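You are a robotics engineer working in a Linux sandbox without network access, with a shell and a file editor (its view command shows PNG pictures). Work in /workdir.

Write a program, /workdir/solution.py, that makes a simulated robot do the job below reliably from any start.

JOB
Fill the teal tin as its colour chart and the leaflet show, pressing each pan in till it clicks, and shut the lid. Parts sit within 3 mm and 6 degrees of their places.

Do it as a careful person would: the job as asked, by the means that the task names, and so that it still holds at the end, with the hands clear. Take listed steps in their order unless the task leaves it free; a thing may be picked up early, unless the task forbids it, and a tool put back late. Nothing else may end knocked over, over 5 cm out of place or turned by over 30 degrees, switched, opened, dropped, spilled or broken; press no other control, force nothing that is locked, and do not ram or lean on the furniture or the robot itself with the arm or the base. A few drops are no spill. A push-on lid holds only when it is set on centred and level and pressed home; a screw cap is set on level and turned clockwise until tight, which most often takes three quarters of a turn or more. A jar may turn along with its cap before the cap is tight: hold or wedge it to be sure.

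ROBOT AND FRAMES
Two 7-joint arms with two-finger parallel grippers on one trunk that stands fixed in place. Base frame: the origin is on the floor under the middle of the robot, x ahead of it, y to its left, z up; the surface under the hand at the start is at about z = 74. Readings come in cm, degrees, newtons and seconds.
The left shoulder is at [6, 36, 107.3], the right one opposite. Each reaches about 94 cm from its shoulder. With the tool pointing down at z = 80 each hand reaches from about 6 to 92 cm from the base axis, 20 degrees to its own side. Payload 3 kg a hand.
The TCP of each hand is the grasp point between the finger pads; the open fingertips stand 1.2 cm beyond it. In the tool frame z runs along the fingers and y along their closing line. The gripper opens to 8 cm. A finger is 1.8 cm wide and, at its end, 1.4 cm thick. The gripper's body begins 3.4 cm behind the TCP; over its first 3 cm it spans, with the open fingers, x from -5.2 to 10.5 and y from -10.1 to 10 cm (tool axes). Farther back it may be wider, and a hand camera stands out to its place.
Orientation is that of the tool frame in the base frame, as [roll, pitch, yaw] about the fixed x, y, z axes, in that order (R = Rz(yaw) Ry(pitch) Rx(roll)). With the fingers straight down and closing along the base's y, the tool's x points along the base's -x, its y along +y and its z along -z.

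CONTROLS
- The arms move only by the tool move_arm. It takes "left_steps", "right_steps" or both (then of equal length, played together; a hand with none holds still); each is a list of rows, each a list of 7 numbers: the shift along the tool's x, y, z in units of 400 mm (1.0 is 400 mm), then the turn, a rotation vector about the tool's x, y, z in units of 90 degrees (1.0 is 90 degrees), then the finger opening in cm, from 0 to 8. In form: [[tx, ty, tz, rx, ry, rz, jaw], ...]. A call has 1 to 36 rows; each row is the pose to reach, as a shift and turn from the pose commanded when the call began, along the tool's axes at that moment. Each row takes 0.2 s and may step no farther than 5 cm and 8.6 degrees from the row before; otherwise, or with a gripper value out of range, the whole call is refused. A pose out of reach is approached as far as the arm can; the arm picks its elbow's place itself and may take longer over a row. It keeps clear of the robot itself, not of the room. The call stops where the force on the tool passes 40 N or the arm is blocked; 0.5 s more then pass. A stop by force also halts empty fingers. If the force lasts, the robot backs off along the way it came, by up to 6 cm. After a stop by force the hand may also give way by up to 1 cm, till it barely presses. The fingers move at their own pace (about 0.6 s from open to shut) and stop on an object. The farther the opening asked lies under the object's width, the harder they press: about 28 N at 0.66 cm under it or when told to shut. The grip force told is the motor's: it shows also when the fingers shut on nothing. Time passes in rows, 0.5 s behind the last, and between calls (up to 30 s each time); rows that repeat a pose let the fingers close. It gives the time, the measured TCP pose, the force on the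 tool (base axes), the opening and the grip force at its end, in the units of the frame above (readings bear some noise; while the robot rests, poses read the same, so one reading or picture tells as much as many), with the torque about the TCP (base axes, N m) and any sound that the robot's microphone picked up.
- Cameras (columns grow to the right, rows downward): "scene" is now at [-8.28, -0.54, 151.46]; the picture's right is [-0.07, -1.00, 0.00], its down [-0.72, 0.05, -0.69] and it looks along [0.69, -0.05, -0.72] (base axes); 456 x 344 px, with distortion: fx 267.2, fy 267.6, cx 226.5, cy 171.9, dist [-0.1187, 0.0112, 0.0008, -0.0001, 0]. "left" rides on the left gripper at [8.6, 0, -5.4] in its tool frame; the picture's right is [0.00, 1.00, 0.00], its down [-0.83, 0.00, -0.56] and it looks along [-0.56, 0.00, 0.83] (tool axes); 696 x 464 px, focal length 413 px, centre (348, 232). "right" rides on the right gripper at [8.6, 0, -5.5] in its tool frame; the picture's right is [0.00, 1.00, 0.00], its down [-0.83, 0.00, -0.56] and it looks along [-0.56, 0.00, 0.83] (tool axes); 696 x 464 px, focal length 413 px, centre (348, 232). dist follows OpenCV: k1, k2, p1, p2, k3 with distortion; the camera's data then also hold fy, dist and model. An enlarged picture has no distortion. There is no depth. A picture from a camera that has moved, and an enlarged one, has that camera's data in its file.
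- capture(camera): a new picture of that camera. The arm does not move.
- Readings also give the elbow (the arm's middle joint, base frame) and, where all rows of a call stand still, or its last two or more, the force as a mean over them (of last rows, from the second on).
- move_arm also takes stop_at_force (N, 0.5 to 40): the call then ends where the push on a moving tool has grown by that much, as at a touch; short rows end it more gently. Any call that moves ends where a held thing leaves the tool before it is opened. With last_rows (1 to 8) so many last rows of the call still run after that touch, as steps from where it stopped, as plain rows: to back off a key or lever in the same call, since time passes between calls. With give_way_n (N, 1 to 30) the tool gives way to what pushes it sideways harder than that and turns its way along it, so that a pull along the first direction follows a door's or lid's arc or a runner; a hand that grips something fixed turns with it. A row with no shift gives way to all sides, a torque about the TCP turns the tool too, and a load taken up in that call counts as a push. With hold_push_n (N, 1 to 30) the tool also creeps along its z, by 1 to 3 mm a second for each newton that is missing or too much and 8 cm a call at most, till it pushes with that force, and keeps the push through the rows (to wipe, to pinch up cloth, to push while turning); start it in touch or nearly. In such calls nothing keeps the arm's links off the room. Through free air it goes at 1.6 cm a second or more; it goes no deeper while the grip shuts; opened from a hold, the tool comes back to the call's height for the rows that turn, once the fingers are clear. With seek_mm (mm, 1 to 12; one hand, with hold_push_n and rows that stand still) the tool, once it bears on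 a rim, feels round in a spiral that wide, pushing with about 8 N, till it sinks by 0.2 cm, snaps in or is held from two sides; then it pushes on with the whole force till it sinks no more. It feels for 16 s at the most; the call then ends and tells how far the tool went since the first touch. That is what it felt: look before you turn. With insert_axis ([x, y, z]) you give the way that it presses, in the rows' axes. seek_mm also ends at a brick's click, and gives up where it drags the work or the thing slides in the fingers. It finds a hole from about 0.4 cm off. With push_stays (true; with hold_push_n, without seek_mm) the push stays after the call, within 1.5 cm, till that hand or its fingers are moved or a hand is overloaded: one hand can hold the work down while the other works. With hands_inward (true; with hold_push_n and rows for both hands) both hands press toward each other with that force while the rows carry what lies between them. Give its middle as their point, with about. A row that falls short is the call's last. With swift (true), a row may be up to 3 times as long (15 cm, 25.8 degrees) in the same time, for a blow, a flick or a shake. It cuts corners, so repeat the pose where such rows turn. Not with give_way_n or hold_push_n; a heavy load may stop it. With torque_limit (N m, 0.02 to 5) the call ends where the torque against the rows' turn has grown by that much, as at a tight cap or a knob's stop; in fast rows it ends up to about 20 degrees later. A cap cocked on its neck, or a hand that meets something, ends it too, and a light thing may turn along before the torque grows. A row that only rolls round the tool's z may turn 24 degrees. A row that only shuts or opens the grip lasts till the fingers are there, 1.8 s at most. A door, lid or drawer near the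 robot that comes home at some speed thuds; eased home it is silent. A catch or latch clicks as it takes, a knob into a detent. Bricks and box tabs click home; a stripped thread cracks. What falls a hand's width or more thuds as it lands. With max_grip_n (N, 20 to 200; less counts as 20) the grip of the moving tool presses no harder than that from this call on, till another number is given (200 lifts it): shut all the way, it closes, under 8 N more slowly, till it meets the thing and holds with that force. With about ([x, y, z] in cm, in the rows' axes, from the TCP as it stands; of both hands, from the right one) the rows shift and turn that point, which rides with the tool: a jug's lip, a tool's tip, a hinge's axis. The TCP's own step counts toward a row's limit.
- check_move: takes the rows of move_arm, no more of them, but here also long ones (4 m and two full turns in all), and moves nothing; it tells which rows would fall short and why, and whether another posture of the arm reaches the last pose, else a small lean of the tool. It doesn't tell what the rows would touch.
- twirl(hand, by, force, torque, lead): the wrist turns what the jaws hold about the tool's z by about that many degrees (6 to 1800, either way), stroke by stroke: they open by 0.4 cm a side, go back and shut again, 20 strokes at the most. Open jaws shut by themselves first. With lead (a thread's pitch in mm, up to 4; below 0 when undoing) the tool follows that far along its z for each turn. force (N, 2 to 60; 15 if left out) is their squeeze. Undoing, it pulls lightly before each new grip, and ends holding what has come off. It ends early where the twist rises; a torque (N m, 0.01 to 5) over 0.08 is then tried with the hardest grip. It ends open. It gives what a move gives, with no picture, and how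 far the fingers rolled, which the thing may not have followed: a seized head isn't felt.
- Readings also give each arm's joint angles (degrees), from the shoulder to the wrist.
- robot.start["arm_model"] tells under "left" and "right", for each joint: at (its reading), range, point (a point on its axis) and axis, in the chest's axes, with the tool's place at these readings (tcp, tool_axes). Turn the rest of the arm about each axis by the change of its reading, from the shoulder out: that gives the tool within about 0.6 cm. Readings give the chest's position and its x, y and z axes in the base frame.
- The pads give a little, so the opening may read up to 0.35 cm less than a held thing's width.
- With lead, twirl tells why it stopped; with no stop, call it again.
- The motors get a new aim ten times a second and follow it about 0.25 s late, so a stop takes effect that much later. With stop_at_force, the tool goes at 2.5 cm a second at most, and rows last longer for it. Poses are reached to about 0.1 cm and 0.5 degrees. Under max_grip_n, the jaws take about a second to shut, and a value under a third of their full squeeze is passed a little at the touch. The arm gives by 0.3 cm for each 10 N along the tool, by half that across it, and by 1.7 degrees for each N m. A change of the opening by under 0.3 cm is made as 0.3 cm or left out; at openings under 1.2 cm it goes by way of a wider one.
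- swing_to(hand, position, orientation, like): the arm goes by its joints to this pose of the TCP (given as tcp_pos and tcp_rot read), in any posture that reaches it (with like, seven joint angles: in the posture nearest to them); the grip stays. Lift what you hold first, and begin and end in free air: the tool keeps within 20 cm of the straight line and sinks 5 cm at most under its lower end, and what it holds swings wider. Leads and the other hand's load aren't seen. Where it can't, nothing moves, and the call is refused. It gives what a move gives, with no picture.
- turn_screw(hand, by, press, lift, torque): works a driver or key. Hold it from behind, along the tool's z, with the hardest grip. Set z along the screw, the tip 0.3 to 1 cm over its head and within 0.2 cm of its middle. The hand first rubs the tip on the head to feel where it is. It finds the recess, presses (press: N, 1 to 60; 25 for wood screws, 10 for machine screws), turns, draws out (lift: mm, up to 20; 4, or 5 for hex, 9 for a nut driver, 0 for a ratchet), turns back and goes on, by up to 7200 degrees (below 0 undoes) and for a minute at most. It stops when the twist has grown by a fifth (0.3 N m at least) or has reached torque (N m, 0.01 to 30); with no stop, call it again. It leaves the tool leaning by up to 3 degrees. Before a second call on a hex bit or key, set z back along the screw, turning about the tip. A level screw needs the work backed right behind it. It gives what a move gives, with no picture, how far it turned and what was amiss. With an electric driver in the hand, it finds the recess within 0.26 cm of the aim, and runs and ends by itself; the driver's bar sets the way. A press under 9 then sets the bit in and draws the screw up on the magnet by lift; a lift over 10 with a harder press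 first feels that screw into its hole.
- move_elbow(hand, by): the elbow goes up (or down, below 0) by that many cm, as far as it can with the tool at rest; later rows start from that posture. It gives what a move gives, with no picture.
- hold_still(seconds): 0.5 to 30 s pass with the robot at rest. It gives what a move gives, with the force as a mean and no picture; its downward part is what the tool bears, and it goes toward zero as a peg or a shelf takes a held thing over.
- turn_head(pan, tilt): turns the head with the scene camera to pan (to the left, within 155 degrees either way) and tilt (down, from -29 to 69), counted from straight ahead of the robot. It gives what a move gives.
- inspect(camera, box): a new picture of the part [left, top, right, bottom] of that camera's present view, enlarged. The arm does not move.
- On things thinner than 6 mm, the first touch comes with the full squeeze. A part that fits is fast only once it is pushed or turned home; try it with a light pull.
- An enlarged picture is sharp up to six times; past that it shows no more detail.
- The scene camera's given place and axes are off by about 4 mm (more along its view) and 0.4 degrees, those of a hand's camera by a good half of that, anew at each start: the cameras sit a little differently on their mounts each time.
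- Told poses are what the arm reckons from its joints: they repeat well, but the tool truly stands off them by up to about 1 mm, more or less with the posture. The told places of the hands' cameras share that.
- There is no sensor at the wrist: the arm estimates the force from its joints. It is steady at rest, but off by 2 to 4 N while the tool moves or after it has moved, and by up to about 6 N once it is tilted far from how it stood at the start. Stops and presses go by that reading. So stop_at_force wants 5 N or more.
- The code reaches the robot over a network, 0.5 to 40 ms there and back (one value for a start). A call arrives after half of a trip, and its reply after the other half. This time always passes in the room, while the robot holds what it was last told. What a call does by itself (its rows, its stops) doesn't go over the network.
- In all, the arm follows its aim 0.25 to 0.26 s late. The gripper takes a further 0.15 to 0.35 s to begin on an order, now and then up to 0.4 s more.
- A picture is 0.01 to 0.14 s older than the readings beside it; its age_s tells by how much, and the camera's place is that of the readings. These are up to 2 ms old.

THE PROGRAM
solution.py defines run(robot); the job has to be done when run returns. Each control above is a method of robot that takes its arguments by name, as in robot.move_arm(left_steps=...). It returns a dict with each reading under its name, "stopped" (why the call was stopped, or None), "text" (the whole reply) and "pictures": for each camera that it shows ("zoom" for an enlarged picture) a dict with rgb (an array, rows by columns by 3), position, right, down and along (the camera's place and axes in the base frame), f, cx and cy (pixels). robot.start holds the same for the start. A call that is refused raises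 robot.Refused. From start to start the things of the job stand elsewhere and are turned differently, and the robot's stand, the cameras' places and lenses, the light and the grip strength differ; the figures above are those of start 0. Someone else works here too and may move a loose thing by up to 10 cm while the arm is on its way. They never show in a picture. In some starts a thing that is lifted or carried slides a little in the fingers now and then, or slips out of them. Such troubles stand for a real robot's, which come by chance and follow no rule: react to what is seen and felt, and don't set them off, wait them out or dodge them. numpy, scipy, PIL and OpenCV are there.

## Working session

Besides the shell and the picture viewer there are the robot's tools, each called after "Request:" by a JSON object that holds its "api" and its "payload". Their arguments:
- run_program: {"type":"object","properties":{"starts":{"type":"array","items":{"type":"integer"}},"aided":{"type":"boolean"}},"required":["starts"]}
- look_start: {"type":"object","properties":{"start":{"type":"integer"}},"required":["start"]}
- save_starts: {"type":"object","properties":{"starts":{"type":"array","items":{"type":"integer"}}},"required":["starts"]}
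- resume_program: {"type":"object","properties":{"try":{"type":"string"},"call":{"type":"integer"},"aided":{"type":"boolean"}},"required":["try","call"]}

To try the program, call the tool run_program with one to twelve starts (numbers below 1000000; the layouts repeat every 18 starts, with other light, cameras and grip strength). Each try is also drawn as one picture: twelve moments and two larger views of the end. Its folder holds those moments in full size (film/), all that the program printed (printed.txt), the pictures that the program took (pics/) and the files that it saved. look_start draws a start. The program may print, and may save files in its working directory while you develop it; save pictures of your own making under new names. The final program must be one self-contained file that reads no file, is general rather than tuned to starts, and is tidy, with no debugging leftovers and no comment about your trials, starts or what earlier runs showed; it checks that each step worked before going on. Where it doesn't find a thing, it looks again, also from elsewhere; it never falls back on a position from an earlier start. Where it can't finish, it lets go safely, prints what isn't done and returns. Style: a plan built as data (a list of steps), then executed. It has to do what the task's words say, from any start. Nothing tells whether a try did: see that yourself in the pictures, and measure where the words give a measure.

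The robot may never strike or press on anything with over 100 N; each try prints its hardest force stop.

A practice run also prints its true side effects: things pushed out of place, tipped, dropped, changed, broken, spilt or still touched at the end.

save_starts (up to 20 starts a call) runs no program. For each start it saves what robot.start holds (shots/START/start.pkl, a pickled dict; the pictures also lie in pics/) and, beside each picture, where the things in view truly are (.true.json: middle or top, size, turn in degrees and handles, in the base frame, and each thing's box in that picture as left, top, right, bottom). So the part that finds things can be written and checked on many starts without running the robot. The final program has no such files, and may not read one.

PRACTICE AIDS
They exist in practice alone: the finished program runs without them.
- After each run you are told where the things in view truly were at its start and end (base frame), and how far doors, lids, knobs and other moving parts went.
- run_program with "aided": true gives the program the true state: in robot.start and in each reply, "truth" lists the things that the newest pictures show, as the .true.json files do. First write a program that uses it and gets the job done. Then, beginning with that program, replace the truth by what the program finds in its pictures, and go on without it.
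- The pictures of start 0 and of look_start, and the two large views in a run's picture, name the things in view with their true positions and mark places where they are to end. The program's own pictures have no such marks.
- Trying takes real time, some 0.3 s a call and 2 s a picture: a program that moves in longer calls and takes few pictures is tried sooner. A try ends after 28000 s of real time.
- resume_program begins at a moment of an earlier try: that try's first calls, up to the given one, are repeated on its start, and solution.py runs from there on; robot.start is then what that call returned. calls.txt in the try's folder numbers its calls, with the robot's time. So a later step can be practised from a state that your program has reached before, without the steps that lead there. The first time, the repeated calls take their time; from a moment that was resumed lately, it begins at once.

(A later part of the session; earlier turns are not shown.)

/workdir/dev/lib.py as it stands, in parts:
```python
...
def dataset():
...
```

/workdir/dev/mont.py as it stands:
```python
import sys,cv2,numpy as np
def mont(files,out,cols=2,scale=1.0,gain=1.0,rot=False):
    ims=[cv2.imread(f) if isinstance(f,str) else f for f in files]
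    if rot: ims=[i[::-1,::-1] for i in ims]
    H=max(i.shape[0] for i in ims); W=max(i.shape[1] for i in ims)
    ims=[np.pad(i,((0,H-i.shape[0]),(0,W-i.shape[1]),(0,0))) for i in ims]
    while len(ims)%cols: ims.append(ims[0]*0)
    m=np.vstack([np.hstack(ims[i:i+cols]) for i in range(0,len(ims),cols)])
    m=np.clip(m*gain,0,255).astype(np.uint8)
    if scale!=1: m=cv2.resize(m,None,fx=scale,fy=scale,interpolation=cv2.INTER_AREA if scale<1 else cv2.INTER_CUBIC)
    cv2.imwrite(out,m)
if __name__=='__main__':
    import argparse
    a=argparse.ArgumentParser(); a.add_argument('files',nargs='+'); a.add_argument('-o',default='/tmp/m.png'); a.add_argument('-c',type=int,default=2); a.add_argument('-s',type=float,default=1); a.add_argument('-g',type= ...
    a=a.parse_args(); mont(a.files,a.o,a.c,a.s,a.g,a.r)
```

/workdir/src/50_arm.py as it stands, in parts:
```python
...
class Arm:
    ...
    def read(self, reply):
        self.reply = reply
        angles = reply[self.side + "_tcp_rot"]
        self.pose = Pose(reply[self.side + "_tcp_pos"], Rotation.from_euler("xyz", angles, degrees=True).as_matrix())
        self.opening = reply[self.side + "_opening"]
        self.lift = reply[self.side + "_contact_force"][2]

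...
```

```bash
cd /workdir; cat src/50_arm.py
```

```text
# ---------------------------------------------------------------- the arms

class Trouble(Exception):
    """Something did not go as meant; the step is taken up again from what is then seen."""


class Arm:
    """One arm: its reach, its moves and its camera."""

    def __init__(self, robot, side):
        self.robot, self.side = robot, side
        self.read(robot.start)
        self.jaw = WIDE
        self.lens = LENS.p
        self.frame = View(robot.start["pictures"][side])
        model = robot.start["arm_model"][side]
        chest = Pose(robot.start["chest position"], np.transpose(robot.start["chest axes"]))
        joints, last_axis = chest(model["point"]), chest.R @ model["axis"][6]
        self.shoulder = joints[1]
        self.span = np.linalg.norm(joints[3] - joints[1]) + np.linalg.norm(joints[4] - joints[3])
        self.length = (chest(model["tcp"]) - joints[5]) @ self.pose.R[:, 2]
        self.offset = np.linalg.norm(np.cross(joints[6] - joints[5], last_axis))
        self.twist_range = np.ptp(model["range"][6]) / 2
        self.twist_middle = 0.0
        sense = -np.sign(last_axis @ self.pose.R[:, 2])
        self.twist_middle = self.posture(self.pose)[1] + sense * (np.mean(model["range"][6]) - model["at"][6])
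        self.rest = Pose(self.shoulder + (33, 8 * np.sign(self.shoulder[1]), 0), DOWN)

    @property
    def parked(self):
        return self.pose.gap(self.rest)[0] < 2.0

    def read(self, reply):
        self.reply = reply
        angles = reply[self.side + "_tcp_rot"]
        self.pose = Pose(reply[self.side + "_tcp_pos"], Rotation.from_euler("xyz", angles, degrees=True).as_matrix())
        self.opening = reply[self.side + "_opening"]
        self.lift = reply[self.side + "_contact_force"][2]

    # --- what it can do

    def posture(self, pose):
        """Where the wrist stands for a tool pose, and how far the last joint is off its middle."""
        inward = unit(pose.inv()(self.shoulder) * (1, 1, 0))
        return pose(self.offset * inward - self.length * UP), wrap(heading(inward) - self.twist_middle)

    def reaches(self, pose, spare=0.0):
        wrist, twist = self.posture(pose)
        stretch = np.linalg.norm(wrist - self.shoulder, axis=-1)
        return (28 < stretch) & (stretch < self.span - 1.2 - spare) & (abs(twist) < self.twist_range - 12 - 3 * spare)

    def body(self):
        """The room that the hand and the wrist now take."""
        return (PALM + fingers(self.opening)).at(self.pose) + WRIST.at(Pose(self.posture(self.pose)[0], self.pose.R))

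    def headroom(self, poses, obstacles):
        """The gap that the palm and the wrist keep at each pose of a stack."""
        return np.minimum(PALM.clearances(poses, obstacles),
                          WRIST.clearances(Pose(self.posture(poses)[0], poses.R), obstacles))

    def room(self, poses, jaw, obstacles, spare=0.5):
        """For each pose of a stack the gap that the hand keeps, up to 1 cm; below zero where it won't do."""
        room, fit = np.full(len(poses.p), -1.0), self.reaches(poses, spare)
        poses, half = poses[fit], np.outer(np.broadcast_to(jaw, len(fit))[fit], (0, 0.5, 0))
        tips = (finger.clearances(poses.along(side * half), obstacles, 1.0) for side, finger in FINGERS.items())
        room[fit] = np.minimum(self.headroom(poses, obstacles) - 0.5, np.minimum(*tips))
        return room

    def between(self, a, b, step=4.0, turn=7.5):
        """Poses from a on to b, turning the way round that the wrist allows."""
        lean_a, lean_b = (turn_onto(-UP, p.R[:, 2]) for p in (a, b))
        yaw_a, yaw_b = (heading(-(lean.T @ p.R)[:, 0]) for lean, p in ((lean_a, a), (lean_b, b)))
        by_wrist = self.posture(b)[1] - self.posture(a)[1]
        sweep = by_wrist + wrap(yaw_b - yaw_a - by_wrist)
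        lean_a, lean_b = rotvec(lean_a), rotvec(lean_b)
        turning = abs(sweep) + np.linalg.norm(lean_b - lean_a)
        count = max(1, math.ceil(np.linalg.norm(b.p - a.p) / step), math.ceil(turning / turn))
        return [Pose(a.p + s * (b.p - a.p), from_rotvec(lean_a + s * (lean_b - lean_a)) @ tool(yaw_a + s * sweep))
                for s in np.arange(1, count + 1) / count]

    def route(self, goal, obstacles, riding):
        """The lowest free way to the goal, as corner poses; `riding` are the boxes of the fingers and their load."""
        def gap(poses):
            return min(self.headroom(poses, obstacles).min(), riding.clearances(poses, obstacles).min())

        start = self.pose
        margin = min(0.9, gap(Pose.stack([start, goal])) - 0.05)
        for rise in (0, 2, 4.5, 8, 12, 17, 23):
            top = max(start.p[2], goal.p[2]) if rise == 0 else min(start.p[2], goal.p[2]) + rise
            a, b = (p.shifted(UP * max(0.0, top - p.p[2])) for p in (start, goal))
            middle = self.between(a, b, step=np.linalg.norm(b.p - a.p) / 1.9 + 1e-3, turn=1e3)[0]
            detours = [[], [Pose(a.p, b.R)], [Pose(b.p, a.R)]]
            detours += [[middle.shifted(by)] for by in ((-9, 0, 0), (0, 9, 0), (0, -9, 0), (-18, 0, 0))]
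            for detour in detours:
                corners = [start, a, *detour, b, goal]
                poses = Pose.stack([p for leg in zip(corners, corners[1:]) for p in self.between(*leg, step=1.5)])
                at_start = np.linalg.norm(poses.p - start.p, axis=1) < 2
                if (self.reaches(poses, -0.8) | at_start).all() and gap(poses) >= margin:
                    return corners[1:]
        raise Trouble(f"the {self.side} hand finds no free way")

    # --- moving

    def play(self, poses, **options):
        """Sends poses, given in the tool's present frame, as the rows of one call."""
        rows = [[float(x) for x in (*(p.p / 40), *(rotvec(p.R) / 90), self.jaw)] for p in poses]
        self.read(self.robot.move_arm(**{self.side + "_steps": rows}, **options))
        return self.reply["stopped"]

    def follow(self, poses, **options):
        """Runs through poses in free air and comes to rest at the last."""
        poses, here = poses + poses[-1:], self.pose
        for first in range(0, len(poses), 20):
            rows = poses[first:first + 20]
            if self.play([here.inv() @ p for p in rows], **options):
                raise Trouble(f"the {self.side} hand was {self.reply['stopped'].split(';')[0]}")
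            here = rows[-1]

    def move(self, goal, within=0.25, step=4.0, **options):
        """Straight to a pose."""
        for _ in range(3):
            self.follow(self.between(self.pose, goal, step), **options)
            if self.pose.gap(goal)[0] < within and self.pose.gap(goal)[1] < 1.0:
                return
        if self.pose.gap(goal)[0] > 0.5 or self.pose.gap(goal)[1] > 3.0:
            raise Trouble(f"the {self.side} hand does not get to its place")

    def travel(self, goal, obstacles, load=Boxes(), jaw=None):
        """To a pose round all obstacles; an empty hand may set its fingers on the way."""
        jaw = self.jaw if jaw is None else jaw
        poses, here = [], self.pose
        for corner in self.route(goal, obstacles, fingers(self.opening) + (load if len(load) else fingers(jaw))):
            if max(here.gap(corner)) > 0.05:
                poses += poses[-1:] + self.between(here, corner)
                here = corner
        self.jaw = jaw
        self.follow(poses or [goal])
        if self.pose.gap(goal)[0] > 0.4 or self.pose.gap(goal)[1] > 1.5:
            if self.pose.gap(goal)[0] > 3.0:
                raise Trouble(f"the {self.side} hand does not get to its place")
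            self.move(goal)

    def nudge(self, shift, step=0.3, **options):
        """Shifts the commanded pose by a vector in base axes; tells whether the move was stopped."""
        count = max(1, math.ceil(np.linalg.norm(shift) / step))
        shares = np.minimum(np.arange(1, count + 3) / count, 1)
        return self.play([Pose(s * (shift @ self.pose.R)) for s in shares], **options)

    def grip(self, jaw):
        self.jaw = float(np.clip(jaw, 0, WIDE))
        for _ in range(3):
            before = self.opening
            self.play([Pose()] * 3)
            if abs(self.opening - self.jaw) < 0.2 or abs(self.opening - before) < 0.05:
                return
            if self.jaw == 0 and self.reply[self.side + "_grip_force"] > 15:
                return

    def heard(self, *sounds):
        lines = [line for line in self.reply["text"].splitlines() if line.startswith("heard")]
        return any(sound in line for line in lines for sound in sounds)

    # --- looking

    def see(self, point=None, width=None, box=None):
        """A picture from the hand's camera: all of its view, a box of it, or `width` cm round a point."""
        if point is not None:
            self.frame.camera = self.pose @ LENS
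            box = self.frame.box(point, width)
        box = box or [0.0, 0.0, *map(float, self.frame.size)]
        view = View(self.robot.inspect(camera=self.side, box=box)["pictures"]["zoom"])
        view.tool = Pose(self.pose.p, view.camera.R @ LENS.R.T)
        view.camera = Pose(view.tool(self.lens), view.camera.R)
        view.hidden = fingers(self.opening).grown(0.08).at(view.tool)
        return view

    def find_lens(self):
        """Measures where the camera truly sits, from how it sees the fingers."""
        self.grip(WIDE)
        edges = finger_edges(self.opening)
        views = [self.see(self.pose((0.5, side * (self.opening / 2 + 0.6), 0.3)), 4.6) for side in (-1, 1)]
        for view in views:
            view.camera, view.hidden = Pose(self.lens, LENS.R), Boxes()
        tries = [fit_edges(edges, Pose(start), views, (0.35, 0.15, 0.06), (0.3,) * 3 + (0.01,) * 3)
                 for start in itertools.product((-0.2, 0.2), repeat=3)]
        best = max(tries, key=lambda fit: fit.score)
        if best.score > 0.5:
            self.lens = self.lens - best.pose.p
        return best.score > 0.5
```

```bash
cd /workdir; cat src/60_bench.py; cat dev/plansim.py; cat dev/mkbench.py; cat dev/lib.py
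```

```text
# ---------------------------------------------------------------- what is known, and what can be done with it

HOVER = 3.5
Grasp = namedtuple("Grasp", "arm hold jaw")


@contextmanager
def supposing(thing, pose):
    """For planning: as if the thing were at that pose."""
    before, thing.pose = thing.pose, pose
    try:
        yield
    finally:
        thing.pose = before


def upright_rank(kind, R):
    """How a part let go in this attitude comes to lie: 0 as it should, 1 on a side, 2 upside down, 3 in doubt."""
    if kind is BRUSH:
        return 0
    lean = abs(R[2]) / kind.half
    lean = (np.linalg.norm(lean[:2]), lean[2]) if kind.round else lean
    second, first = np.argsort(lean)[-2:]
    if lean[first] < 1.5 * lean[second]:
        return 3
    return 1 if first < len(lean) - 1 else 2 * int(R[2, 2] < 0 and kind is not ERASER)


def steadied(part):
    """The turn about a round part's axis that makes its y level."""
    return turned(rot("z", heading(UP @ part.pose.R) if part.kind.round and part.pose.tilt > 3 else 0))


def fine_holds(part):
    """Tool poses on a part, in its frame, with which it can go straight into the tin."""
    kind = part.kind
    if kind is BRUSH:
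        holds = [turned(rot("z", roll)) @ kind.grip.along((slide, 0, 0)) @ turned(rot("z", flip))
                 for roll in (0, -7, 7, -14, 14, -20, 20) for slide in (0, -1.2, 1.2) for flip in (0, 180)]
    else:
        holds = [turned(rot("z", spin)) @ kind.grip for spin in range(0, 360, 15 if kind.round else 180)]
    return steadied(part) @ Pose.stack(holds)


def deep_holds(part, askew):
    """Tool poses on a part, in its frame, that take it firmly at some slant; askew, it turns as the fingers shut."""
    axes, holds = (part.pose @ steadied(part)).R, []
    skews = [(0, 0)] if not askew else [skew for skew in itertools.product((0, -18, 18), (0, -10, 10)) if any(skew)]
    for spin in range(0, 360, 30 if part.kind.round else 90) if part.kind is not BRUSH else ():
        across = axes @ rot("z", spin)[:, 0]
        down = unit(across[2] * across - UP)
        for yaw, roll in skews if abs(across[2]) < 0.55 else ():
            R = rot("z", yaw) @ np.column_stack([np.cross(across, down), across, down]) @ rot("x", roll)
            holds += [Pose(part.pose.p, R @ rot("y", -pitch)).along((0, 0, -back))
                      for pitch in (0, -12, -22, 12, 24, 34, 43) for back in (0.8, 1.15, 1.15 + 0.015 * abs(pitch) + 0.2)]
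    return part.pose.inv() @ Pose.stack(holds)


def width_in(kind, hold):
    """How wide a part is between the fingers."""
    return np.ptp(hold.R[..., 1] @ kind.hull.T, axis=-1)


def aligned(kind, held, attitude, pose):
    """The tool pose nearest to an attitude that puts the part `held` (in the tool's frame) at a pose."""
    fix = turn_onto(attitude @ held.R[:, 2], pose.R[:, 2])
    if not kind.round:
        fix = rot("z", wrap(pose.yaw - heading(fix @ attitude @ held.R[:, 0]), 180)) @ fix
    return Pose(pose.p - fix @ attitude @ held.p, fix @ attitude)


def landings(kind, held, limit):
    """Tool poses that set a held part down on the origin so that it lies better than rank `limit`, the best first."""
    flat = turn_onto(DOWN @ held.R[:, 2], UP if kind is not BRUSH else DOWN @ held.R[:, 2] * (1, 1, 0)) @ DOWN
    found, floor = [], Boxes.spans((-40, 40, -40, 40, -5, 0))
    for R in [flat] + [tool(0, pitch) for pitch in range(-24, 46, 6)] * (kind is not BRUSH):
        lying, rank = turned(R @ held.R), upright_rank(kind, R @ held.R)
        pose = lying.shifted(UP * (0.12 - lowest(kind, lying))) @ held.inv()
        hand = PALM.grown(0.5) + fingers(width_in(kind, held.inv()) + 1.0)
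        if rank < limit and slant(pose) < 50 and hand.at(pose).clearance(floor) > 0.1:
            found.append((100 * rank + lying.gap(squared(lying))[1], pose))
    return sorted(found, key=lambda landing: landing[0])[:3]


class Bench:
    """The table and the things on it, as last seen."""

    def __init__(self, arms, table):
        self.arms, self.table = arms, table
        self.boards, self.parts = [], []
        self.edge = self.leaflet = None
        self.rests = Boxes()
        self.tin = Tin()

    # --- room

    def board_boxes(self):
        board = Boxes.spans((-BOARD_HALF[0], BOARD_HALF[0], -BOARD_HALF[1], BOARD_HALF[1], -BOARD_HEIGHT, 0))
        return Boxes.union([board.at(Pose((*b.p[:2], self.table + BOARD_HEIGHT), b.R)) for b in self.boards])

    def ground(self):
        return Boxes.spans((10, 200, -150, 150, self.table - 4, self.table)) + self.board_boxes()

    def fixtures(self):
        """The leaflet and the brush's rests."""
        if not self.leaflet:
            return self.rests
        half, height = LEAFLET_SIZE[0] / 2, LEAFLET_SIZE[1]
        sheet = Boxes.spans((0, 6, -half, half, 0, height)).at(turned(LEAFLET_LEAN))
        return self.rests + (sheet + Boxes.spans((0, 25, -half, half, 0, 2))).grown(1.5).at(self.leaflet)

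    def loose(self, *but):
        return Boxes.union([part.boxes() for part in self.parts if part not in but])

    def things(self, *but):
        """All that stands on the table; before the tin is found, the room that it may take."""
        tin = self.tin.boxes() if self.tin.pose else Boxes.spans((30, 120, -80, 80, self.table, self.table + 17))
        return tin + self.fixtures() + self.loose(*but)

    def obstacles(self, *but):
        return self.ground() + self.things(*but)

    # --- looking

    def viewpoint(self, targets, distance, turn=0.0, facing=None, arms=None):
        """The arm and pose from which the targets are best seen, looking `turn` degrees off the arm's own way."""
        point, obstacles, options = targets.mean(0), self.obstacles(), []
        screens = self.tin.lid_boxes(self.tin.pose) if self.tin.pose else Boxes()
        for arm, off, tilt in itertools.product(arms or self.arms, range(-180, 180, 20), (5, 20, 32, 44)):
            R = tool(heading(point - arm.shoulder) + off, tilt - LENS_SLANT)
            eye = point - distance * R @ LENS.R[:, 2]
            pose = Pose(eye - R @ LENS.p, R)
            if arm.reaches(pose, 1.0):
                cost = abs(wrap(off - turn)) + abs(tilt - 22) + 300 * screens.hide(eye, targets).mean()
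                cost += 1.5 * np.linalg.norm(point - arm.shoulder) + 10 * arm.parked
                cost += 0 if facing is None else 4 * max(0, angle_between(facing, eye - point) - 45)
                options.append((cost, arm, pose))
        for _, arm, pose in sorted(options, key=lambda option: option[0]):
            if arm.room(Pose.stack([pose, pose.along((0, 0, 2))]), WIDE, obstacles, -1).min() > 0.9:
                return arm, pose
        raise Trouble("no hand can look there")

    # --- taking and setting down

    def grasps(self, part, holds, arms, *ignoring):
        """Those of the holds that these arms can take, each with its cost, the best first."""
        obstacles, found = self.obstacles(part, *ignoring), []
        holds = holds[slant(part.pose @ holds) < 50]
        for arm, play in itertools.product(arms, (1.3, 0.7)):
            keep, gap = np.arange(len(holds.p)), np.ones(len(holds.p))
            poses, jaws = part.pose @ holds, width_in(part.kind, holds) + play
            for back in (0.0, 1.7, HOVER):
                gap[keep] = np.minimum(gap[keep], arm.room(poses[keep].along((0, 0, -back)), jaws[keep], obstacles))
                keep = keep[(gap[keep] > 0.12) & (jaws[keep] < WIDE)]
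            cost = 0.1 * slant(poses) + 0.03 * np.maximum(0, abs(arm.posture(poses)[1]) - 90) - 4 * np.minimum(gap, 0.7)
            cost += 2 * np.linalg.norm(holds.p, axis=1) - play + 0.05 * np.linalg.norm(part.pose.p - arm.pose.p)
            found += [(cost[i], Grasp(arm, holds[i], jaws[i])) for i in keep]
        return sorted(found, key=lambda option: option[0])

    def entry(self, arm, well, held, spare=0.5):
        """The tool pose at which the arm lets a part go into its well, or None."""
        tin, kind, options = self.tin, well.kind, []
        for yaw in range(-180, 180, 15 if kind is ROUND else 90):
            attitude = tool(tin.pose.yaw + 90 + yaw)
            pose = aligned(kind, held, attitude, tin.pose @ well.seat)
            if np.trace(pose.R.T @ attitude) > 2.6 and arm.reaches(pose, spare):
                options.append((abs(yaw) + 0.5 * abs(arm.posture(pose)[1]), pose))
        jaw, lifts = width_in(kind, held.inv()) + 0.6, np.linspace(*well.let_go, 14)
        for _, pose in sorted(options, key=lambda option: option[0]):
            poses = Pose.stack([pose.shifted(lift * UP) for lift in (*lifts, 3.0)])
            around = tin.lid_boxes(tin.pose) + self.fixtures() + self.ground()
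            clear = np.nonzero(fingers(jaw).clearances(poses, tin.base_boxes(tin.pose), 0.1)[:-1] > 0.02)[0]
            if len(clear) and arm.room(poses[[clear[0], -1]], jaw, around, spare).min() > 0.1:
                return poses[clear[0]]
        return None

    def setters(self, well, spare=0.5):
        """The arms that can fill a well."""
        holds = fine_holds(Part(well.kind, well.seat))
        holds = [holds[i] for i in range(2 if well.kind is BRUSH else 1)]
        return [arm for arm in self.arms if any(self.entry(arm, well, hold.inv(), spare) for hold in holds)]

    def spots(self, part):
        """Free, flat places on the table and the boards, those on the way to the tin first."""
        reach = np.linalg.norm(part.kind.half) + 0.6
        grid = self.edge(np.array([(x, y, 0) for x in np.arange(6.0, 36, 2) for y in np.arange(-44.0, 45, 2)]))
        grid[:, 2] = self.table + 3
        ground = self.ground()
        levels = np.array([ground.top(grid + reach * rot("z", a)[:, 0]) for a in range(0, 360, 45)])
        grid[:, 2] = levels[0]
        free = self.things(part).distance(grid + 0.8 * UP)
        way = np.linalg.norm(grid - part.pose.p, axis=1) + 0.7 * np.linalg.norm(grid - self.tin.pose.p, axis=1)
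        fit = (np.ptp(levels, axis=0) < 0.1) & (free > reach + 2.0)
        return grid[fit][np.argsort((way - 3 * np.minimum(free, 7))[fit])]

    def landing(self, arm, part, held, limit, takers):
        """A tool pose at which the arm sets a part down, lying better than rank `limit`, or None.

        A part that ends upright must be fit to be taken from there by one of the takers.
        """
        kind, obstacles, spots = part.kind, self.obstacles(part), self.spots(part)
        jaw, yaws = width_in(kind, held.inv()) + 1.0, (0, -30, 30, -60, 60, -90, 90, -125, 125)
        for (badness, local), spot in itertools.product(landings(kind, held, limit), spots[:300:2]):
            poses = Pose.stack([level(*spot, heading(spot - arm.shoulder) + yaw) for yaw in yaws]) @ local
            room = np.minimum(*(arm.room(poses.shifted(z * UP), jaw, obstacles) for z in (0, 2.5)))
            for pose in (poses[i] for i in np.nonzero(room > 0.08)[0]):
                lying = squared(pose @ held)
                with supposing(part, lying.shifted(UP * (spot[2] - lowest(kind, lying)))):
                    if badness >= 100 or self.grasps(part, fine_holds(part), takers):
                        return pose
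        return None

    def next_grasp(self, part, takers, *ignoring, direct=True):
        """How to take a part: so that a taker can set it in, if that can be done, else to set it down better."""
        rank = min(upright_rank(part.kind, part.pose.R), 2)
        fine = self.grasps(part, fine_holds(part), takers, *ignoring) if rank == 0 and direct else []
        if fine:
            return fine[0][1]
        for askew in (False, True):
            holds = fine_holds(part) if part.kind is BRUSH else deep_holds(part, askew)
            options = []
            for cost, grasp in self.grasps(part, holds, self.arms, *ignoring)[:120]:
                options += [(cost + 0.3 * bad, grasp) for bad, _ in landings(part.kind, grasp.hold.inv(), max(rank, 1))[:1]]
            for _, grasp in sorted(options, key=lambda option: option[0])[:6]:
                if self.landing(grasp.arm, part, grasp.hold.inv(), max(rank, 1), takers):
                    return grasp
        return None

    def can_take(self, part, *ignoring):
        """Whether any hand gets round the part."""
        def holds():
            yield fine_holds(part)
            yield from (deep_holds(part, askew) for askew in (False, True))

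        return any(self.grasps(part, these, self.arms, *ignoring) for these in holds())

    def blocker(self, part):
        """A neighbour that keeps the hands from a part, or None."""
        near = sorted((p for p in self.parts if p is not part and p.pose.gap(part.pose)[0] < 12),
                      key=lambda p: p.pose.gap(part.pose)[0])
        for others in itertools.chain(*(itertools.combinations(near[:5], count) for count in (1, 2))):
            if self.can_take(part, *others):
                for other in others:
                    if self.can_take(other):
                        return other
        return None

    # --- the lid and the tin

    def lid_push(self, leans=(0, 8, 15, 22, 28), spare=0.5):
        """An arm and the poses along which its shut fingers push the lid nearly home from behind, or None."""
        tin, obstacles = self.tin, self.ground() + self.fixtures() + self.loose()
        angles, back = np.linspace(tin.angle, 7, 31), tin.pose.R[:, 1]
        lids = Pose.stack([tin.lid(tin.pose, angle) for angle in angles])
        over = np.clip((95 - angles) / 25, 0, 1)[:, None]
        for most, x, arm, flip in itertools.product(leans, (0, 4, -4, 8, -8), self.arms, (90, -90)):
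            points = lids((x, -Tin.HALF[1], Tin.LID_DEPTH) + over * (0, 1.6, 0)) + 0.95 * back + (1.4 * over - 0.2) * UP
            axis = np.cross(points[0] - arm.shoulder, UP)
            path = [Pose(point, rot(axis, most * np.clip((angle - 40) / 70, 0, 1)) @ tool(tin.pose.yaw + flip))
                    for point, angle in zip(points, angles)]
            behind = path[0].shifted(1.8 * back - 0.3 * UP)
            path = [behind.shifted(4 * UP), behind, *path]
            poses = Pose.stack(path)
            if arm.reaches(poses, spare).all() and arm.room(poses, 0.0, obstacles, spare).min() > 0.5:
                if all(arm.headroom(poses[[i + 1]], tin.lid_boxes(tin.pose, angles[i]))[0] > 0.4 for i in range(0, 31, 3)):
                    return arm, path
        return None

    def workable(self, spare, parts):
        """Whether the wells, the lid and these parts are within the hands' reach."""
        if not all(self.setters(well, spare) for well in self.tin.wells if not well.filled):
            return False
        return bool(self.lid_push((22,), spare)) and all(self.can_take(part, *self.parts) for part in parts)

    def tin_shift(self, parts):
        """The least shift that makes the tin workable: a grasp on its wall and the pose to drag it to; or None."""
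        tin, start, (x, y) = self.tin, self.tin.pose, Tin.HALF - Tin.WALL / 2
        places = [(-x, 0, 90), (x, 0, 90), (0, -y, 0), (-6, -y, 0), (6, -y, 0)]
        holds = [Pose((u, v, TIP + 0.1), tool(yaw + flip)) for u, v, yaw in places for flip in (0, 180)]
        others = self.loose() + self.fixtures() + self.board_boxes()
        grasps = [Grasp(arm, hold, 1.3) for hold, arm in itertools.product(holds, self.arms)
                  if arm.room(start @ Pose.stack([hold, hold.shifted(HOVER * UP)]), 1.4,
                              others + tin.lid_boxes(start)).min() > 0.2]
        body = tin.boxes().at(start.inv())
        least = min(0.5, tin.boxes().clearance(others) - 0.05)
        shifts = itertools.product(np.arange(-6, 22, 1.5), np.arange(-6, 7, 2.0), range(-28, 29, 7))
        for back, aside, turn in sorted(shifts, key=lambda s: math.hypot(s[0], s[1], 0.25 * s[2])):
            goal = Pose(start.p + self.edge.R @ (-back, aside, 0), rot("z", turn) @ start.R)
            way = Pose.stack([start.toward(goal, share) for share in np.linspace(0, 1, 7)])
            if self.edge.inv()(goal(rectangle(0, 0, x, y)))[:, 0].min() < 3 or body.clearances(way, others).min() < least:
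                continue
            with supposing(tin, goal):
                for grasp in grasps if self.workable(1.2, parts) else ():
                    if grasp.arm.room(way @ grasp.hold, 1.4, others).min() > 0.2:
                        return grasp, goal
        return None


exec(open('/workdir/dev/lib.py').read())
B=pickle.load(open('/workdir/dev/benches.pkl','rb'))
names='yellow orange red pink purple blue teal green beige brown grey black eraser gold brush'.split()
class R_: pass
def bench(L):
    r=R_(); r.start=pickle.load(open(f'/workdir/shots/{L}/start.pkl','rb')); arms=[Arm(r,s) for s in ('left','right')]
    for a in arms: a.pose=a.rest
    o=B[L]; b=Bench(arms,74.0); b.boards=[Pose(*x) for x in o['boards']]; b.edge=Pose(*o['edge']); b.leaflet=Pose(*o['leaflet']); b.tin.pose=Pose(*o['tin'])
    for n,k,p in o['parts']:
        q=Part({x.name:x for x in (*KINDS,BRUSH)}[k],Pose(*p)); q.name=n; b.parts.append(q)
    return b
def stage(b,p,g,takers):
    held=g.hold.inv(); l=b.landing(g.arm,p,held,max(1,min(2,upright_rank(p.kind,p.pose.R))),takers); ly=l@held
    p.pose=squared(ly); p.pose=p.pose.shifted(UP*(lowest(p.kind,ly)-0.12-lowest(p.kind,p.pose)))
    return '>%s'%('%d'%ly.tilt if ly.tilt>3 else '')
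if __name__=='__main__':
  for L in eval(sys.argv[1]):
    b=bench(L); t0=time.time(); line=[]
    hard=[p for p in b.parts if not b.can_take(p,*b.parts)]; line.append(str([p.name for p in hard]) if hard else '')
    if hard or not b.workable(0.5,[]):
        m=b.tin_shift(hard+[p for p in b.parts if p not in hard])
        if m: line.append('SHIFT %s %s %.0f'%(m[0].arm.side,(m[1].p-b.tin.pose.p).round(1),wrap(m[1].yaw-b.tin.pose.yaw))); b.tin.pose=m[1]
        else: line.append('NOSHIFT!')
    line.append('(%.1fs)'%(time.time()-t0))
    for n,w in zip(names,b.tin.wells):
        p=[p for p in b.parts if n in p.name][0]; s=''; takers=b.setters(w)
        for _ in range(4):
            g=b.next_grasp(p,takers) if takers else None
            if not g:
                o=b.blocker(p); g=o and b.next_grasp(o,b.arms,direct=False)
                if g: s+='[%s%s]'%(o.name,stage(b,o,g,b.arms)); continue
                s+='!!NONE'; break
            sl=slant(p.pose@g.hold); s+=g.arm.side[0].upper()+('%d'%sl if sl>4 else '')
            ax=abs(g.hold.R[:,1]).max(); s+='~' if ax<0.99 and not p.kind.round else ''
            if b.entry(g.arm,w,g.hold.inv()): break
            s+=stage(b,p,g,takers)
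        b.parts.remove(p); w.filled=True; line.append(s)
    lp=b.lid_push(); line.append('lid %s %d'%(lp[0].side,slant(lp[1][0])) if lp else 'NOLID!')
    print(L,' '.join(line),'%.1fs'%(time.time()-t0),flush=True)
exec(open('/workdir/dev/lib.py').read())
D=dataset(); out={}
for L,o in D.items():
    T=o['truth']; b=Bench([],74.0); tin=b.tin
    b.boards=find_boards(o['scene'][:3],np.array([60,0,74.6])); mid=np.mean([x.p for x in b.boards],0)
    b.edge=find_table_edge(o['scene'][:1],b.boards); b.leaflet=find_leaflet([o['scene'][0],o['scene'][3]],mid+(25,0,-0.4))
    tin.pose=truthpose(T['teal tin'])
    for s,d,k,vs in o['views']:
        if k or d==0: continue
        i=min((0,1),key=lambda i:np.linalg.norm(b.boards[i].p-mid-(0,d,0)))
        b.boards[i]=fit_edges(Edges.ring(rectangle(0,0,*BOARD_HALF),False,signed=0,step=0.5,trim=1.5),b.boards[i],vs[:1],(2,0.8,0.3),(1.5,1.5,0.01,0.01,0.01,4)).pose
        for v in vs[1:]: b.parts+=find_parts(v.behind(tin.boxes()),b.ground(),b.loose())
    b.parts.append(find_brush(o['views'][4][3][0],b.ground()))
    pk=lambda p:(p.p,p.R)
    out[L]=dict(boards=[pk(x) for x in b.boards],edge=pk(b.edge),leaflet=pk(b.leaflet),tin=pk(tin.pose),parts=[(min(T,key=lambda n:np.linalg.norm(T[n]['centre']-p.pose.p)),p.kind.name,pk(p.pose)) for p in b.parts])
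    print(L,len(b.parts),end='; ')
pickle.dump(out,open('/workdir/dev/benches.pkl','wb'))
import glob,pickle,json,sys,time
for _f in sorted(glob.glob('/workdir/src/*.py')): exec(compile(open(_f).read(),_f,'exec'))
sys.path.insert(0,'/workdir/dev')
from mont import mont
np.set_printoptions(precision=3,suppress=True,linewidth=170)
def loadpic(path):
    d=json.load(open(path[:-4]+'.json')); d['rgb']=cv2.imread(path)[...,::-1].copy(); return d
def draw(view,pts,img=None,col=(0,255,0),gain=1.4):
    if img is None: img=np.clip(view.rgb[...,::-1]*gain,0,255).astype(np.uint8).copy()
    for u,v in view.project(pts).reshape(-1,2):
        if 0<=u<img.shape[1] and 0<=v<img.shape[0]: cv2.circle(img,(int(u*16-8),int(v*16-8)),14,col,-1,cv2.LINE_AA,4)
    return img
def unpack(d):
    v=View(dict(position=d['p'],right=d['R'][:,0],down=d['R'][:,1],along=d['R'][:,2],f=d['f'][0],fy=d['f'][1],cx=d['centre'][0],cy=d['centre'][1],rgb=d['rgb']))
    v.hidden=Boxes(*d['hid']); return v
def truthpose(t): return level(*t['centre'],t['yaw'])
def dataset():
    out={}
    for d in sorted(glob.glob('/workdir/runs/009_*')+glob.glob('/workdir/runs/010_*')+glob.glob('/workdir/runs/011_*')):
        s=int(d.split('start')[1]); o=pickle.load(open(d+'/out.pkl','rb'))
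        for c in ('scene','left','right'):
            for t in json.load(open(f'/workdir/shots/{s%18}/pics/000_{c}.true.json'))['things']: o['truth'].setdefault(t['name'],t)
        o['scene']=[unpack(v) for v in o['scene']]; o['views']=[(a,b,k,[unpack(v) for v in vs]) for a,b,k,vs in o['views']]
        out[s%18]=o
    return dict(sorted(out.items()))
def stitch(vs):
    t=vs[1:]; c=t[0].centre; W,H=int(696+196*696/380),int(464+170*696/380)
    img=np.zeros((H,W,3),np.uint8)
    for v in t:
        d=c-v.centre; M=np.float32([[1,0,d[0]],[0,1,d[1]]])
        w=cv2.warpAffine(v.rgb,M,(W,H),flags=cv2.INTER_CUBIC,borderMode=cv2.BORDER_REPLICATE); m=cv2.warpAffine(np.ones(v.rgb.shape[:2],np.uint8),M,(W,H),flags=cv2.INTER_NEAREST)
        img[m>0]=w[m>0]
    return unpack(dict(p=t[0].camera.p,R=t[0].camera.R,f=t[0].f,centre=c,rgb=img,hid=(t[0].hidden.c,t[0].hidden.R,t[0].hidden.h)))
def crop(v,point,r=60,k=3):
    u,w=np.clip(v.project(point),r,v.size-r).astype(int)
    return View(dict(position=v.eye,right=v.camera.R[:,0],down=v.camera.R[:,1],along=v.camera.R[:,2],f=v.f[0]*k,cx=(v.centre[0]-u+r)*k,cy=(v.centre[1]-w+r)*k,rgb=cv2.resize(v.rgb[w-r:w+r,u-r:u+r],None,fx=k,fy=k,interpolation=cv2.INTER_CUBIC)))
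def plan_view(b,extra=(),k=7,centre=None,size=(62,90)):
    c=np.mean([x.p for x in b.boards],0) if centre is None else centre
    img=np.full((int(size[0]*k),int(size[1]*k),3),255,np.uint8)
    px=lambda P:np.column_stack([(c[1]+size[1]/2-P[:,1])*k,(c[0]+size[0]*0.55-P[:,0])*k]).astype(np.int32)
    def boxes(B,col):
        for cc,R,h in zip(B.c,B.R,B.h):
            P=cc+(np.array(list(itertools.product((-1,1),repeat=3)))*h)@R.T; cv2.polylines(img,[cv2.convexHull(px(P))],True,col,1,cv2.LINE_AA)
    boxes(b.board_boxes(),(0,140,200)); boxes(b.fixtures(),(150,150,150)); boxes(b.tin.boxes(),(130,130,0)); boxes(b.loose(),(0,0,0))
    for p in b.parts: cv2.putText(img,getattr(p,'name','').replace('large ','')[:4]+(' %d'%p.pose.tilt if p.pose.tilt>3 else ''),tuple(map(int,px(p.pose.p[None])[0]+(-12,-12))),0,0.4,(0,0,200))
    for a in b.arms: cv2.circle(img,tuple(map(int,px(a.shoulder[None])[0])),int(79.4*k),(0,200,0),1)
    cv2.polylines(img,[px(b.edge(np.array([(0,-60,0),(0,60,0.)])))],False,(0,0,0),1)
    for B in extra: boxes(B,(255,0,255))
    return img
```

```bash
cd /workdir; ls dev runs | head -100; wc -l solution.py; tail -90 solution.py
```

```text
dev:
base.py
benches.pkl
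he.pkl
lib.py
mkbench.py
mont.py
plansim.py
pr.sh

runs:
002_start0
003_start0
004_start0
005_start0
006_start1
006_start17
006_start4
007_start0
008_start0
009_start1
010_start18
010_start20
010_start21
010_start22
010_start23
010_start24
010_start25
010_start26
010_start27
011_start28
011_start29
011_start30
011_start31
011_start32
011_start33
011_start34
011_start35
599 solution.py
        poses, here = [], self.pose
        for corner in self.route(goal, obstacles, max(jaw, self.opening) if not len(load) else self.opening, load):
            if max(here.gap(corner)) > 0.05:
                poses += poses[-1:] + self.between(here, corner)
                here = corner
        self.jaw = jaw
        self.follow(poses or [goal])
        if self.pose.gap(goal)[0] > 0.4 or self.pose.gap(goal)[1] > 1.5:
            if self.pose.gap(goal)[0] > 3.0:
                raise Trouble(f"the {self.side} hand does not get to its place")
            self.move(goal)

    def nudge(self, shift, step=0.3, **options):
        """Shifts the commanded pose by a vector in base axes; tells whether the move was stopped."""
        count = max(1, math.ceil(np.linalg.norm(shift) / step))
        shares = np.minimum(np.arange(1, count + 3) / count, 1)
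        return self.play([Pose(s * (shift @ self.pose.R)) for s in shares], **options)

    def grip(self, jaw):
        self.jaw = float(np.clip(jaw, 0, WIDE))
        for _ in range(3):
            before = self.opening
            self.play([Pose()] * 3)
            if abs(self.opening - self.jaw) < 0.2 or abs(self.opening - before) < 0.05:
                return
            if self.jaw == 0 and self.reply[self.side + "_grip_force"] > 15:
                return

    def heard(self, *sounds):
        lines = [line for line in self.reply["text"].splitlines() if line.startswith("heard")]
        return any(sound in line for line in lines for sound in sounds)

    # --- looking

    def see(self, point=None, width=None, box=None):
        """A picture from the hand's camera: all of its view, a box of it, or `width` cm round a point."""
        if point is not None:
            self.frame.camera = self.pose @ LENS
            box = self.frame.box(point, width)
        box = box or [0.0, 0.0, *map(float, self.frame.size)]
        view = View(self.robot.inspect(camera=self.side, box=box)["pictures"]["zoom"])
        view.tool = Pose(self.pose.p, view.camera.R @ LENS.R.T)
        view.camera = Pose(view.tool(self.lens), view.camera.R)
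        view.hidden = fingers(self.opening).grown(0.08).at(view.tool)
        return view

    def find_lens(self):
        """Measures where the camera truly sits, from how it sees the fingers."""
        self.grip(WIDE)
        edges = finger_edges(self.opening)
        views = [self.see(self.pose((0.5, side * (self.opening / 2 + 0.6), 0.3)), 4.6) for side in (-1, 1)]
        for view in views:
            view.camera, view.hidden = Pose(self.lens, LENS.R), Boxes()
        tries = [fit_edges(lambda *_: edges, Pose(start), views, (0.35, 0.15, 0.06), (0.3,) * 3 + (0.01,) * 3)
                 for start in itertools.product((-0.2, 0.2), repeat=3)]
        best = max(tries, key=lambda fit: fit.score)
        if best.score > 0.5:
            self.lens = self.lens - best.pose.p
        return best.score > 0.5


import pickle
def run(robot):
    arms={s:Arm(robot,s) for s in ('left','right')}; out={'start':robot.start,'lens':{}, 'views':[]}
    log=open('log.txt','w')
    for a in arms.values():
        ok=a.find_lens(); out['lens'][a.side]=(ok,a.lens); print(a.side,ok,a.lens.round(3),a.twist_middle,a.span,a.length,a.offset,file=log)
        a.travel(a.rest,Boxes()); print(a.reply[a.side+'_joint angles'],a.reply[a.side+'_elbow'],file=log)
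    r=robot.inspect(camera='scene',box=[0,0,456,344]); out['scene']=[View(r['pictures']['zoom'])]; T={t['name']:t for t in r['truth']}
    for t in robot.start['truth']: T.setdefault(t['name'],t)
    out['truth']=T
    tin=np.array(T['teal tin']['centre']); full=View(robot.start['pictures']['scene'])
    br=np.array(T['travel brush']['centre']); c=br+(-9.4,25,-1.7)
    for d,w in (((0,24,0),55),((0,-24,0),55),((24,0,12),62)):
        out['scene'].append(View(robot.inspect(camera='scene',box=full.box(c+d,w))['pictures']['zoom']))
    for side,d in (('left',25.5),('right',0),('right',-25)):
        a=arms[side]; P=c+(0,d,0.5)
        for k,(daz,tilts) in enumerate(((0,(20,30,40,50)),(70 if side=='right' else -70,(30,40)))):
            az=heading(P-a.shoulder)+daz
            for tilt in tilts:
                R=tool(az,tilt-34.2); cam=P-34*(R@LENS.R[:,2]); g=Pose(cam-R@LENS.p,R)
                if a.reaches(g): break
            else: continue
            a.travel(g,Boxes()); print(side,d,k,tilt,a.pose.gap(g),a.posture(g)[1],a.reply[side+'_joint angles'],file=log)
            vs=[a.see()]+[a.see(box=[x,y,x+380,y+253]) for x in (60,256) for y in (20,190)][:(4 if k==0 else 0)]
            out['views'].append((side,d,k,vs))
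        if side=='left': a.travel(a.rest,Boxes())
    def pack(v): return dict(p=v.camera.p,R=v.camera.R,f=v.f,centre=v.centre,rgb=v.rgb,hid=(v.hidden.c,v.hidden.R,v.hidden.h))
    out['scene']=[pack(v) for v in out['scene']]; out['views']=[(s,d,k,[pack(v) for v in vs]) for s,d,k,vs in out['views']]
    out.pop('start'); pickle.dump(out,open('out.pkl','wb'))
```

View /workdir/start0/pics/000_scene.png

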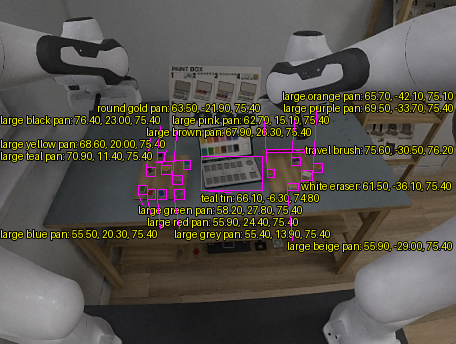

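```bash
cd /workdir; ls runs/004_start0 runs/004_start0/pics runs/005_start0/pics runs/007_start0 runs/008_start0 | head -120; ls *.png /tmp/*.png 2>/dev/null | head -50; cat dev/base.py dev/pr.sh dev/mont.py
```

```text
runs/004_start0:
calls.txt
film
film.png
pics
printed.txt
solution.py
survey.pkl

runs/004_start0/pics:
000_left.json
000_left.png
000_right.json
000_right.png
000_scene.json
000_scene.png
002_right.json
002_right.png
003_zoom.json
003_zoom.png
004_zoom.json
004_zoom.png
005_zoom.json
005_zoom.png
006_zoom.json
006_zoom.png
007_zoom.json
007_zoom.png
008_zoom.json
008_zoom.png
010_right.json
010_right.png
011_zoom.json
011_zoom.png
012_zoom.json
012_zoom.png
013_zoom.json
013_zoom.png
014_zoom.json
014_zoom.png
015_zoom.json
015_zoom.png
016_zoom.json
016_zoom.png
020_right.json
020_right.png
021_zoom.json
021_zoom.png
022_zoom.json
022_zoom.png
023_zoom.json
023_zoom.png
024_zoom.json
024_zoom.png
025_zoom.json
025_zoom.png
026_zoom.json
026_zoom.png
027_zoom.json
027_zoom.png
030_right.json
030_right.png
031_zoom.json
031_zoom.png
032_zoom.json
032_zoom.png
033_zoom.json
033_zoom.png
034_zoom.json
034_zoom.png
038_right.json
038_right.png
039_zoom.json
039_zoom.png
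040_zoom.json
040_zoom.png
041_zoom.json
041_zoom.png
042_zoom.json
042_zoom.png
045_right.json
045_right.png
046_zoom.json
046_zoom.png
047_zoom.json
047_zoom.png
048_zoom.json
048_zoom.png
051_right.json
051_right.png
052_zoom.json
052_zoom.png
053_zoom.json
053_zoom.png
054_zoom.json
054_zoom.png
056_right.json
056_right.png
057_zoom.json
057_zoom.png
059_right.json
059_right.png
060_zoom.json
060_zoom.png
063_right.json
063_right.png
064_zoom.json
064_zoom.png
065_zoom.json
065_zoom.png
069_left.json
069_left.png
070_zoom.json
070_zoom.png
071_zoom.json
071_zoom.png
074_left.json
074_left.png
075_zoom.json
075_zoom.png
/tmp/m.png
/tmp/m0.png
/tmp/m1.png
/tmp/m2.png
/tmp/m3.png
/tmp/m4.png
/tmp/r_az.png
/tmp/r_bz.png
/tmp/r_cz.png
import time, math, pickle
import numpy as np, cv2
from scipy.spatial.transform import Rotation as Rot
def pose_of(r,h):
    return np.array(r[h+'_tcp_pos'],float), Rot.from_euler('xyz',r[h+'_tcp_rot'],degrees=True).as_matrix()
def Rz(d): return Rot.from_euler('z',d,degrees=True).as_matrix()
def Ry(d): return Rot.from_euler('y',d,degrees=True).as_matrix()
def Rx(d): return Rot.from_euler('x',d,degrees=True).as_matrix()
DOWN=np.diag([-1.,1,-1])
class B:
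    def __init__(s,robot):
        s.r=robot; s.last=robot.start; s.cmd={h:pose_of(robot.start,h) for h in ('left','right')}
        s.jaw={h:min(8,robot.start[h+'_opening']) for h in ('left','right')}
    def go(s,h,p=None,R=None,jaw=None,step=4.0,turn=8.0,hold=0,quiet=False,**kw):
        p0,R0=s.cmd[h]
        p=p0 if p is None else np.array(p,float); R=R0 if R is None else R
        if jaw is not None: s.jaw[h]=jaw
        d=R0.T@(p-p0); w=Rot.from_matrix(R0.T@R).as_rotvec(degrees=True)
        n=max(1,math.ceil(np.linalg.norm(d)/step),math.ceil(np.linalg.norm(w)/turn))
        if n+hold>36:
            s.go(h,(p0+p)/2,R0@Rot.from_rotvec(w/2,degrees=True).as_matrix(),step=step,turn=turn,quiet=quiet,**kw)
            return s.go(h,p,R,step=step,turn=turn,hold=hold,quiet=quiet,**kw)
        rows=[[*map(float,d*min(1,(i+1)/n)/40),*map(float,w*min(1,(i+1)/n)/90),float(s.jaw[h])] for i in range(n+hold)]
        t=time.time()
        r=s.r.move_arm(**{h+'_steps':rows},**kw)
        s.last=r
        s.cmd[h]=(p,R)
        if r['stopped'] or kw: s.cmd[h]=pose_of(r,h)
        if not quiet: s.show(h,p,r,time.time()-t,len(rows))
        return r
    def show(s,h,p,r,dt=0,n=0):
        extra=[l for l in r['text'].split('\n') if not l.startswith(('left_','right_','chest','head','clock'))]
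        print(h,'aim',np.round(p,2),'at',r[h+'_tcp_pos'],r[h+'_tcp_rot'],'F',r[h+'_contact_force'],'T',r[h+'_torque'],'o',r[h+'_opening'],r[h+'_grip_force'],'j',r[h+'_joint angles'],'t',r['clock'],f'({n} rows {dt:.1f}s)',r['stopped'],extra)
    def truth(s,name,r=None):
        for t in (r or s.last).get('truth',[]):
            if name in t['name']: return t
CAMP=np.array([8.6,0,-5.45]); CAMA=np.array([-0.5615,0,0.8275])
def proj(pic,P):
    d=np.asarray(P,float)-pic['position']; z=d@pic['along']
    return np.stack([pic['cx']+pic['f']*(d@pic['right'])/z, pic['cy']+pic['f']*(d@pic['down'])/z],-1)
def lookpose(target,R,dist):
    return np.array(target,float)-R@(CAMA*dist+CAMP)
def zoom(robot,cam,pic,P,w):
    u,v=proj(pic,P); h=w*2/3
    u=min(max(u,w/2),696-w/2); v=min(max(v,h/2),464-h/2)
    return robot.inspect(camera=cam,box=[float(u-w/2),float(v-h/2),float(u+w/2),float(v+h/2)])['pictures']['zoom']
d=$(ls -d /workdir/runs/* | tail -${1:-1} | head -1); echo $d; sed -e 's/\["[a-z]* joints allow[^]]*\]"\]//; s/, "[a-z]* joints allow[^]]*\]"//' $d/printed.txt | sed -e 's/ j \[[^]]*\]//; s/([0-9]* rows [0-9.]*s)//' | cut -c1-${2:-330}
import sys,cv2,numpy as np
def mont(files,out,cols=2,scale=1.0,gain=1.0,rot=False):
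    ims=[cv2.imread(f) if isinstance(f,str) else f for f in files]
    if rot: ims=[i[::-1,::-1] for i in ims]
    H=max(i.shape[0] for i in ims); W=max(i.shape[1] for i in ims)
    ims=[np.pad(i,((0,H-i.shape[0]),(0,W-i.shape[1]),(0,0))) for i in ims]
    while len(ims)%cols: ims.append(ims[0]*0)
    m=np.vstack([np.hstack(ims[i:i+cols]) for i in range(0,len(ims),cols)])
    m=np.clip(m*gain,0,255).astype(np.uint8)
    if scale!=1: m=cv2.resize(m,None,fx=scale,fy=scale,interpolation=cv2.INTER_AREA if scale<1 else cv2.INTER_CUBIC)
    cv2.imwrite(out,m)
if __name__=='__main__':
    import argparse
    a=argparse.ArgumentParser(); a.add_argument('files',nargs='+'); a.add_argument('-o',default='/tmp/m.png'); a.add_argument('-c',type=int,default=2); a.add_argument('-s',type=float,default=1); a.add_argument('-g',type=float,default=1.5); a.add_argument('-r',action='store_true')
    a=a.parse_args(); mont(a.files,a.o,a.c,a.s,a.g,a.r)
```

```bash
cd /workdir; cat > /tmp/a.py <<'E'
exec(open('/workdir/dev/lib.py').read())
o=pickle.load(open('runs/007_start0/out.pkl','rb'))
print([(t[0],t[1]) for t in o])
S=pickle.load(open('runs/004_start0/survey.pkl','rb'))
print(type(S), (list(S.keys()) if isinstance(S,dict) else len(S)))
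D=dataset()
mont([D[0]['scene'][3].rgb[...,::-1], D[0]['views'][2][3][0].rgb[...,::-1]],'/tmp/m.png',2,1.0,1.4)
E
python /tmp/a.py; ls runs/005_start0/pics/*.png | wc -l; cat runs/005_start0/calls.txt | cut -c1-110 | head -70
```

```text
[('eraserheld', 'right'), ('eraserheldz', 'right'), ('eraserover', 'right'), ('eraseroverz', 'right'), ('eraserin', 'right'), ('eraserinz', 'right'), ('eraserrel', 'right'), ('eraserrelz', 'right'), ('eraserdone', 'right'), ('eraserdonez', 'right'), ('goldheld', 'right'), ('goldheldz', 'right'), ('goldover', 'right'), ('goldoverz', 'right'), ('goldin', 'right'), ('goldinz', 'right'), ('goldrel', 'right'), ('goldrelz', 'right'), ('golddone', 'right'), ('golddonez', 'right'), ('brushpre', 'right'), ('brushprez', 'right'), ('brushheld', 'right'), ('brushheldz', 'right'), ('brushin', 'right'), ('brushinz', 'right'), ('brushrel', 'right'), ('brushrelz', 'right'), ('brushdone', 'right'), ('brushdonez', 'right'), ('all', 'right'), ('allz', 'right'), ('lid120', 'scene'), ('lid110', 'scene'), ('lid100', 'scene'), ('lid90', 'scene'), ('lid80', 'scene'), ('lid70', 'scene'), ('lid60', 'scene')]
<class 'list'> 53
25
1 2.9 s move_arm
2 4.2 s move_arm
3 4.2 s capture
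4 6.0 s move_arm
5 6.0 s capture
6 6.9 s move_arm
7 9.6 s move_arm
8 10.9 s move_arm
9 10.9 s capture
10 10.9 s inspect
11 12.0 s move_arm
12 13.1 s move_arm
13 14.2 s move_arm
14 15.3 s move_arm
15 16.4 s move_arm
16 17.5 s move_arm
17 18.6 s move_arm
18 19.7 s move_arm
19 20.8 s move_arm
20 21.9 s move_arm
21 23.0 s move_arm
22 24.1 s move_arm
23 25.2 s move_arm
24 25.2 s capture
25 25.3 s inspect
26 27.8 s move_arm
27 28.5 s move_arm
28 28.5 s capture
29 28.5 s inspect
30 30.3 s move_arm
31 31.0 s move_arm
32 32.1 s move_arm
33 33.2 s move_arm
34 34.3 s move_arm
35 35.4 s move_arm
36 36.5 s move_arm
37 37.6 s move_arm
38 38.7 s move_arm
39 39.8 s move_arm
40 40.9 s move_arm
41 42.0 s move_arm
42 43.1 s move_arm
43 44.2 s move_arm
44 45.3 s move_arm
45 46.4 s move_arm
46 47.5 s move_arm
47 47.5 s capture
48 47.5 s inspect
49 50.8 s move_arm
50 52.1 s move_arm
51 52.1 s capture
52 53.8 s move_arm
53 53.8 s capture
54 54.7 s move_arm
55 57.6 s move_arm
56 58.9 s move_arm
57 58.9 s capture
58 59.0 s inspect
59 60.1 s move_arm
60 61.2 s move_arm
61 62.3 s move_arm
62 63.4 s move_arm
63 64.5 s move_arm
64 65.6 s move_arm
65 66.7 s move_arm
66 67.8 s move_arm
67 68.9 s move_arm
68 70.0 s move_arm
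69 71.1 s move_arm
70 72.2 s move_arm
```

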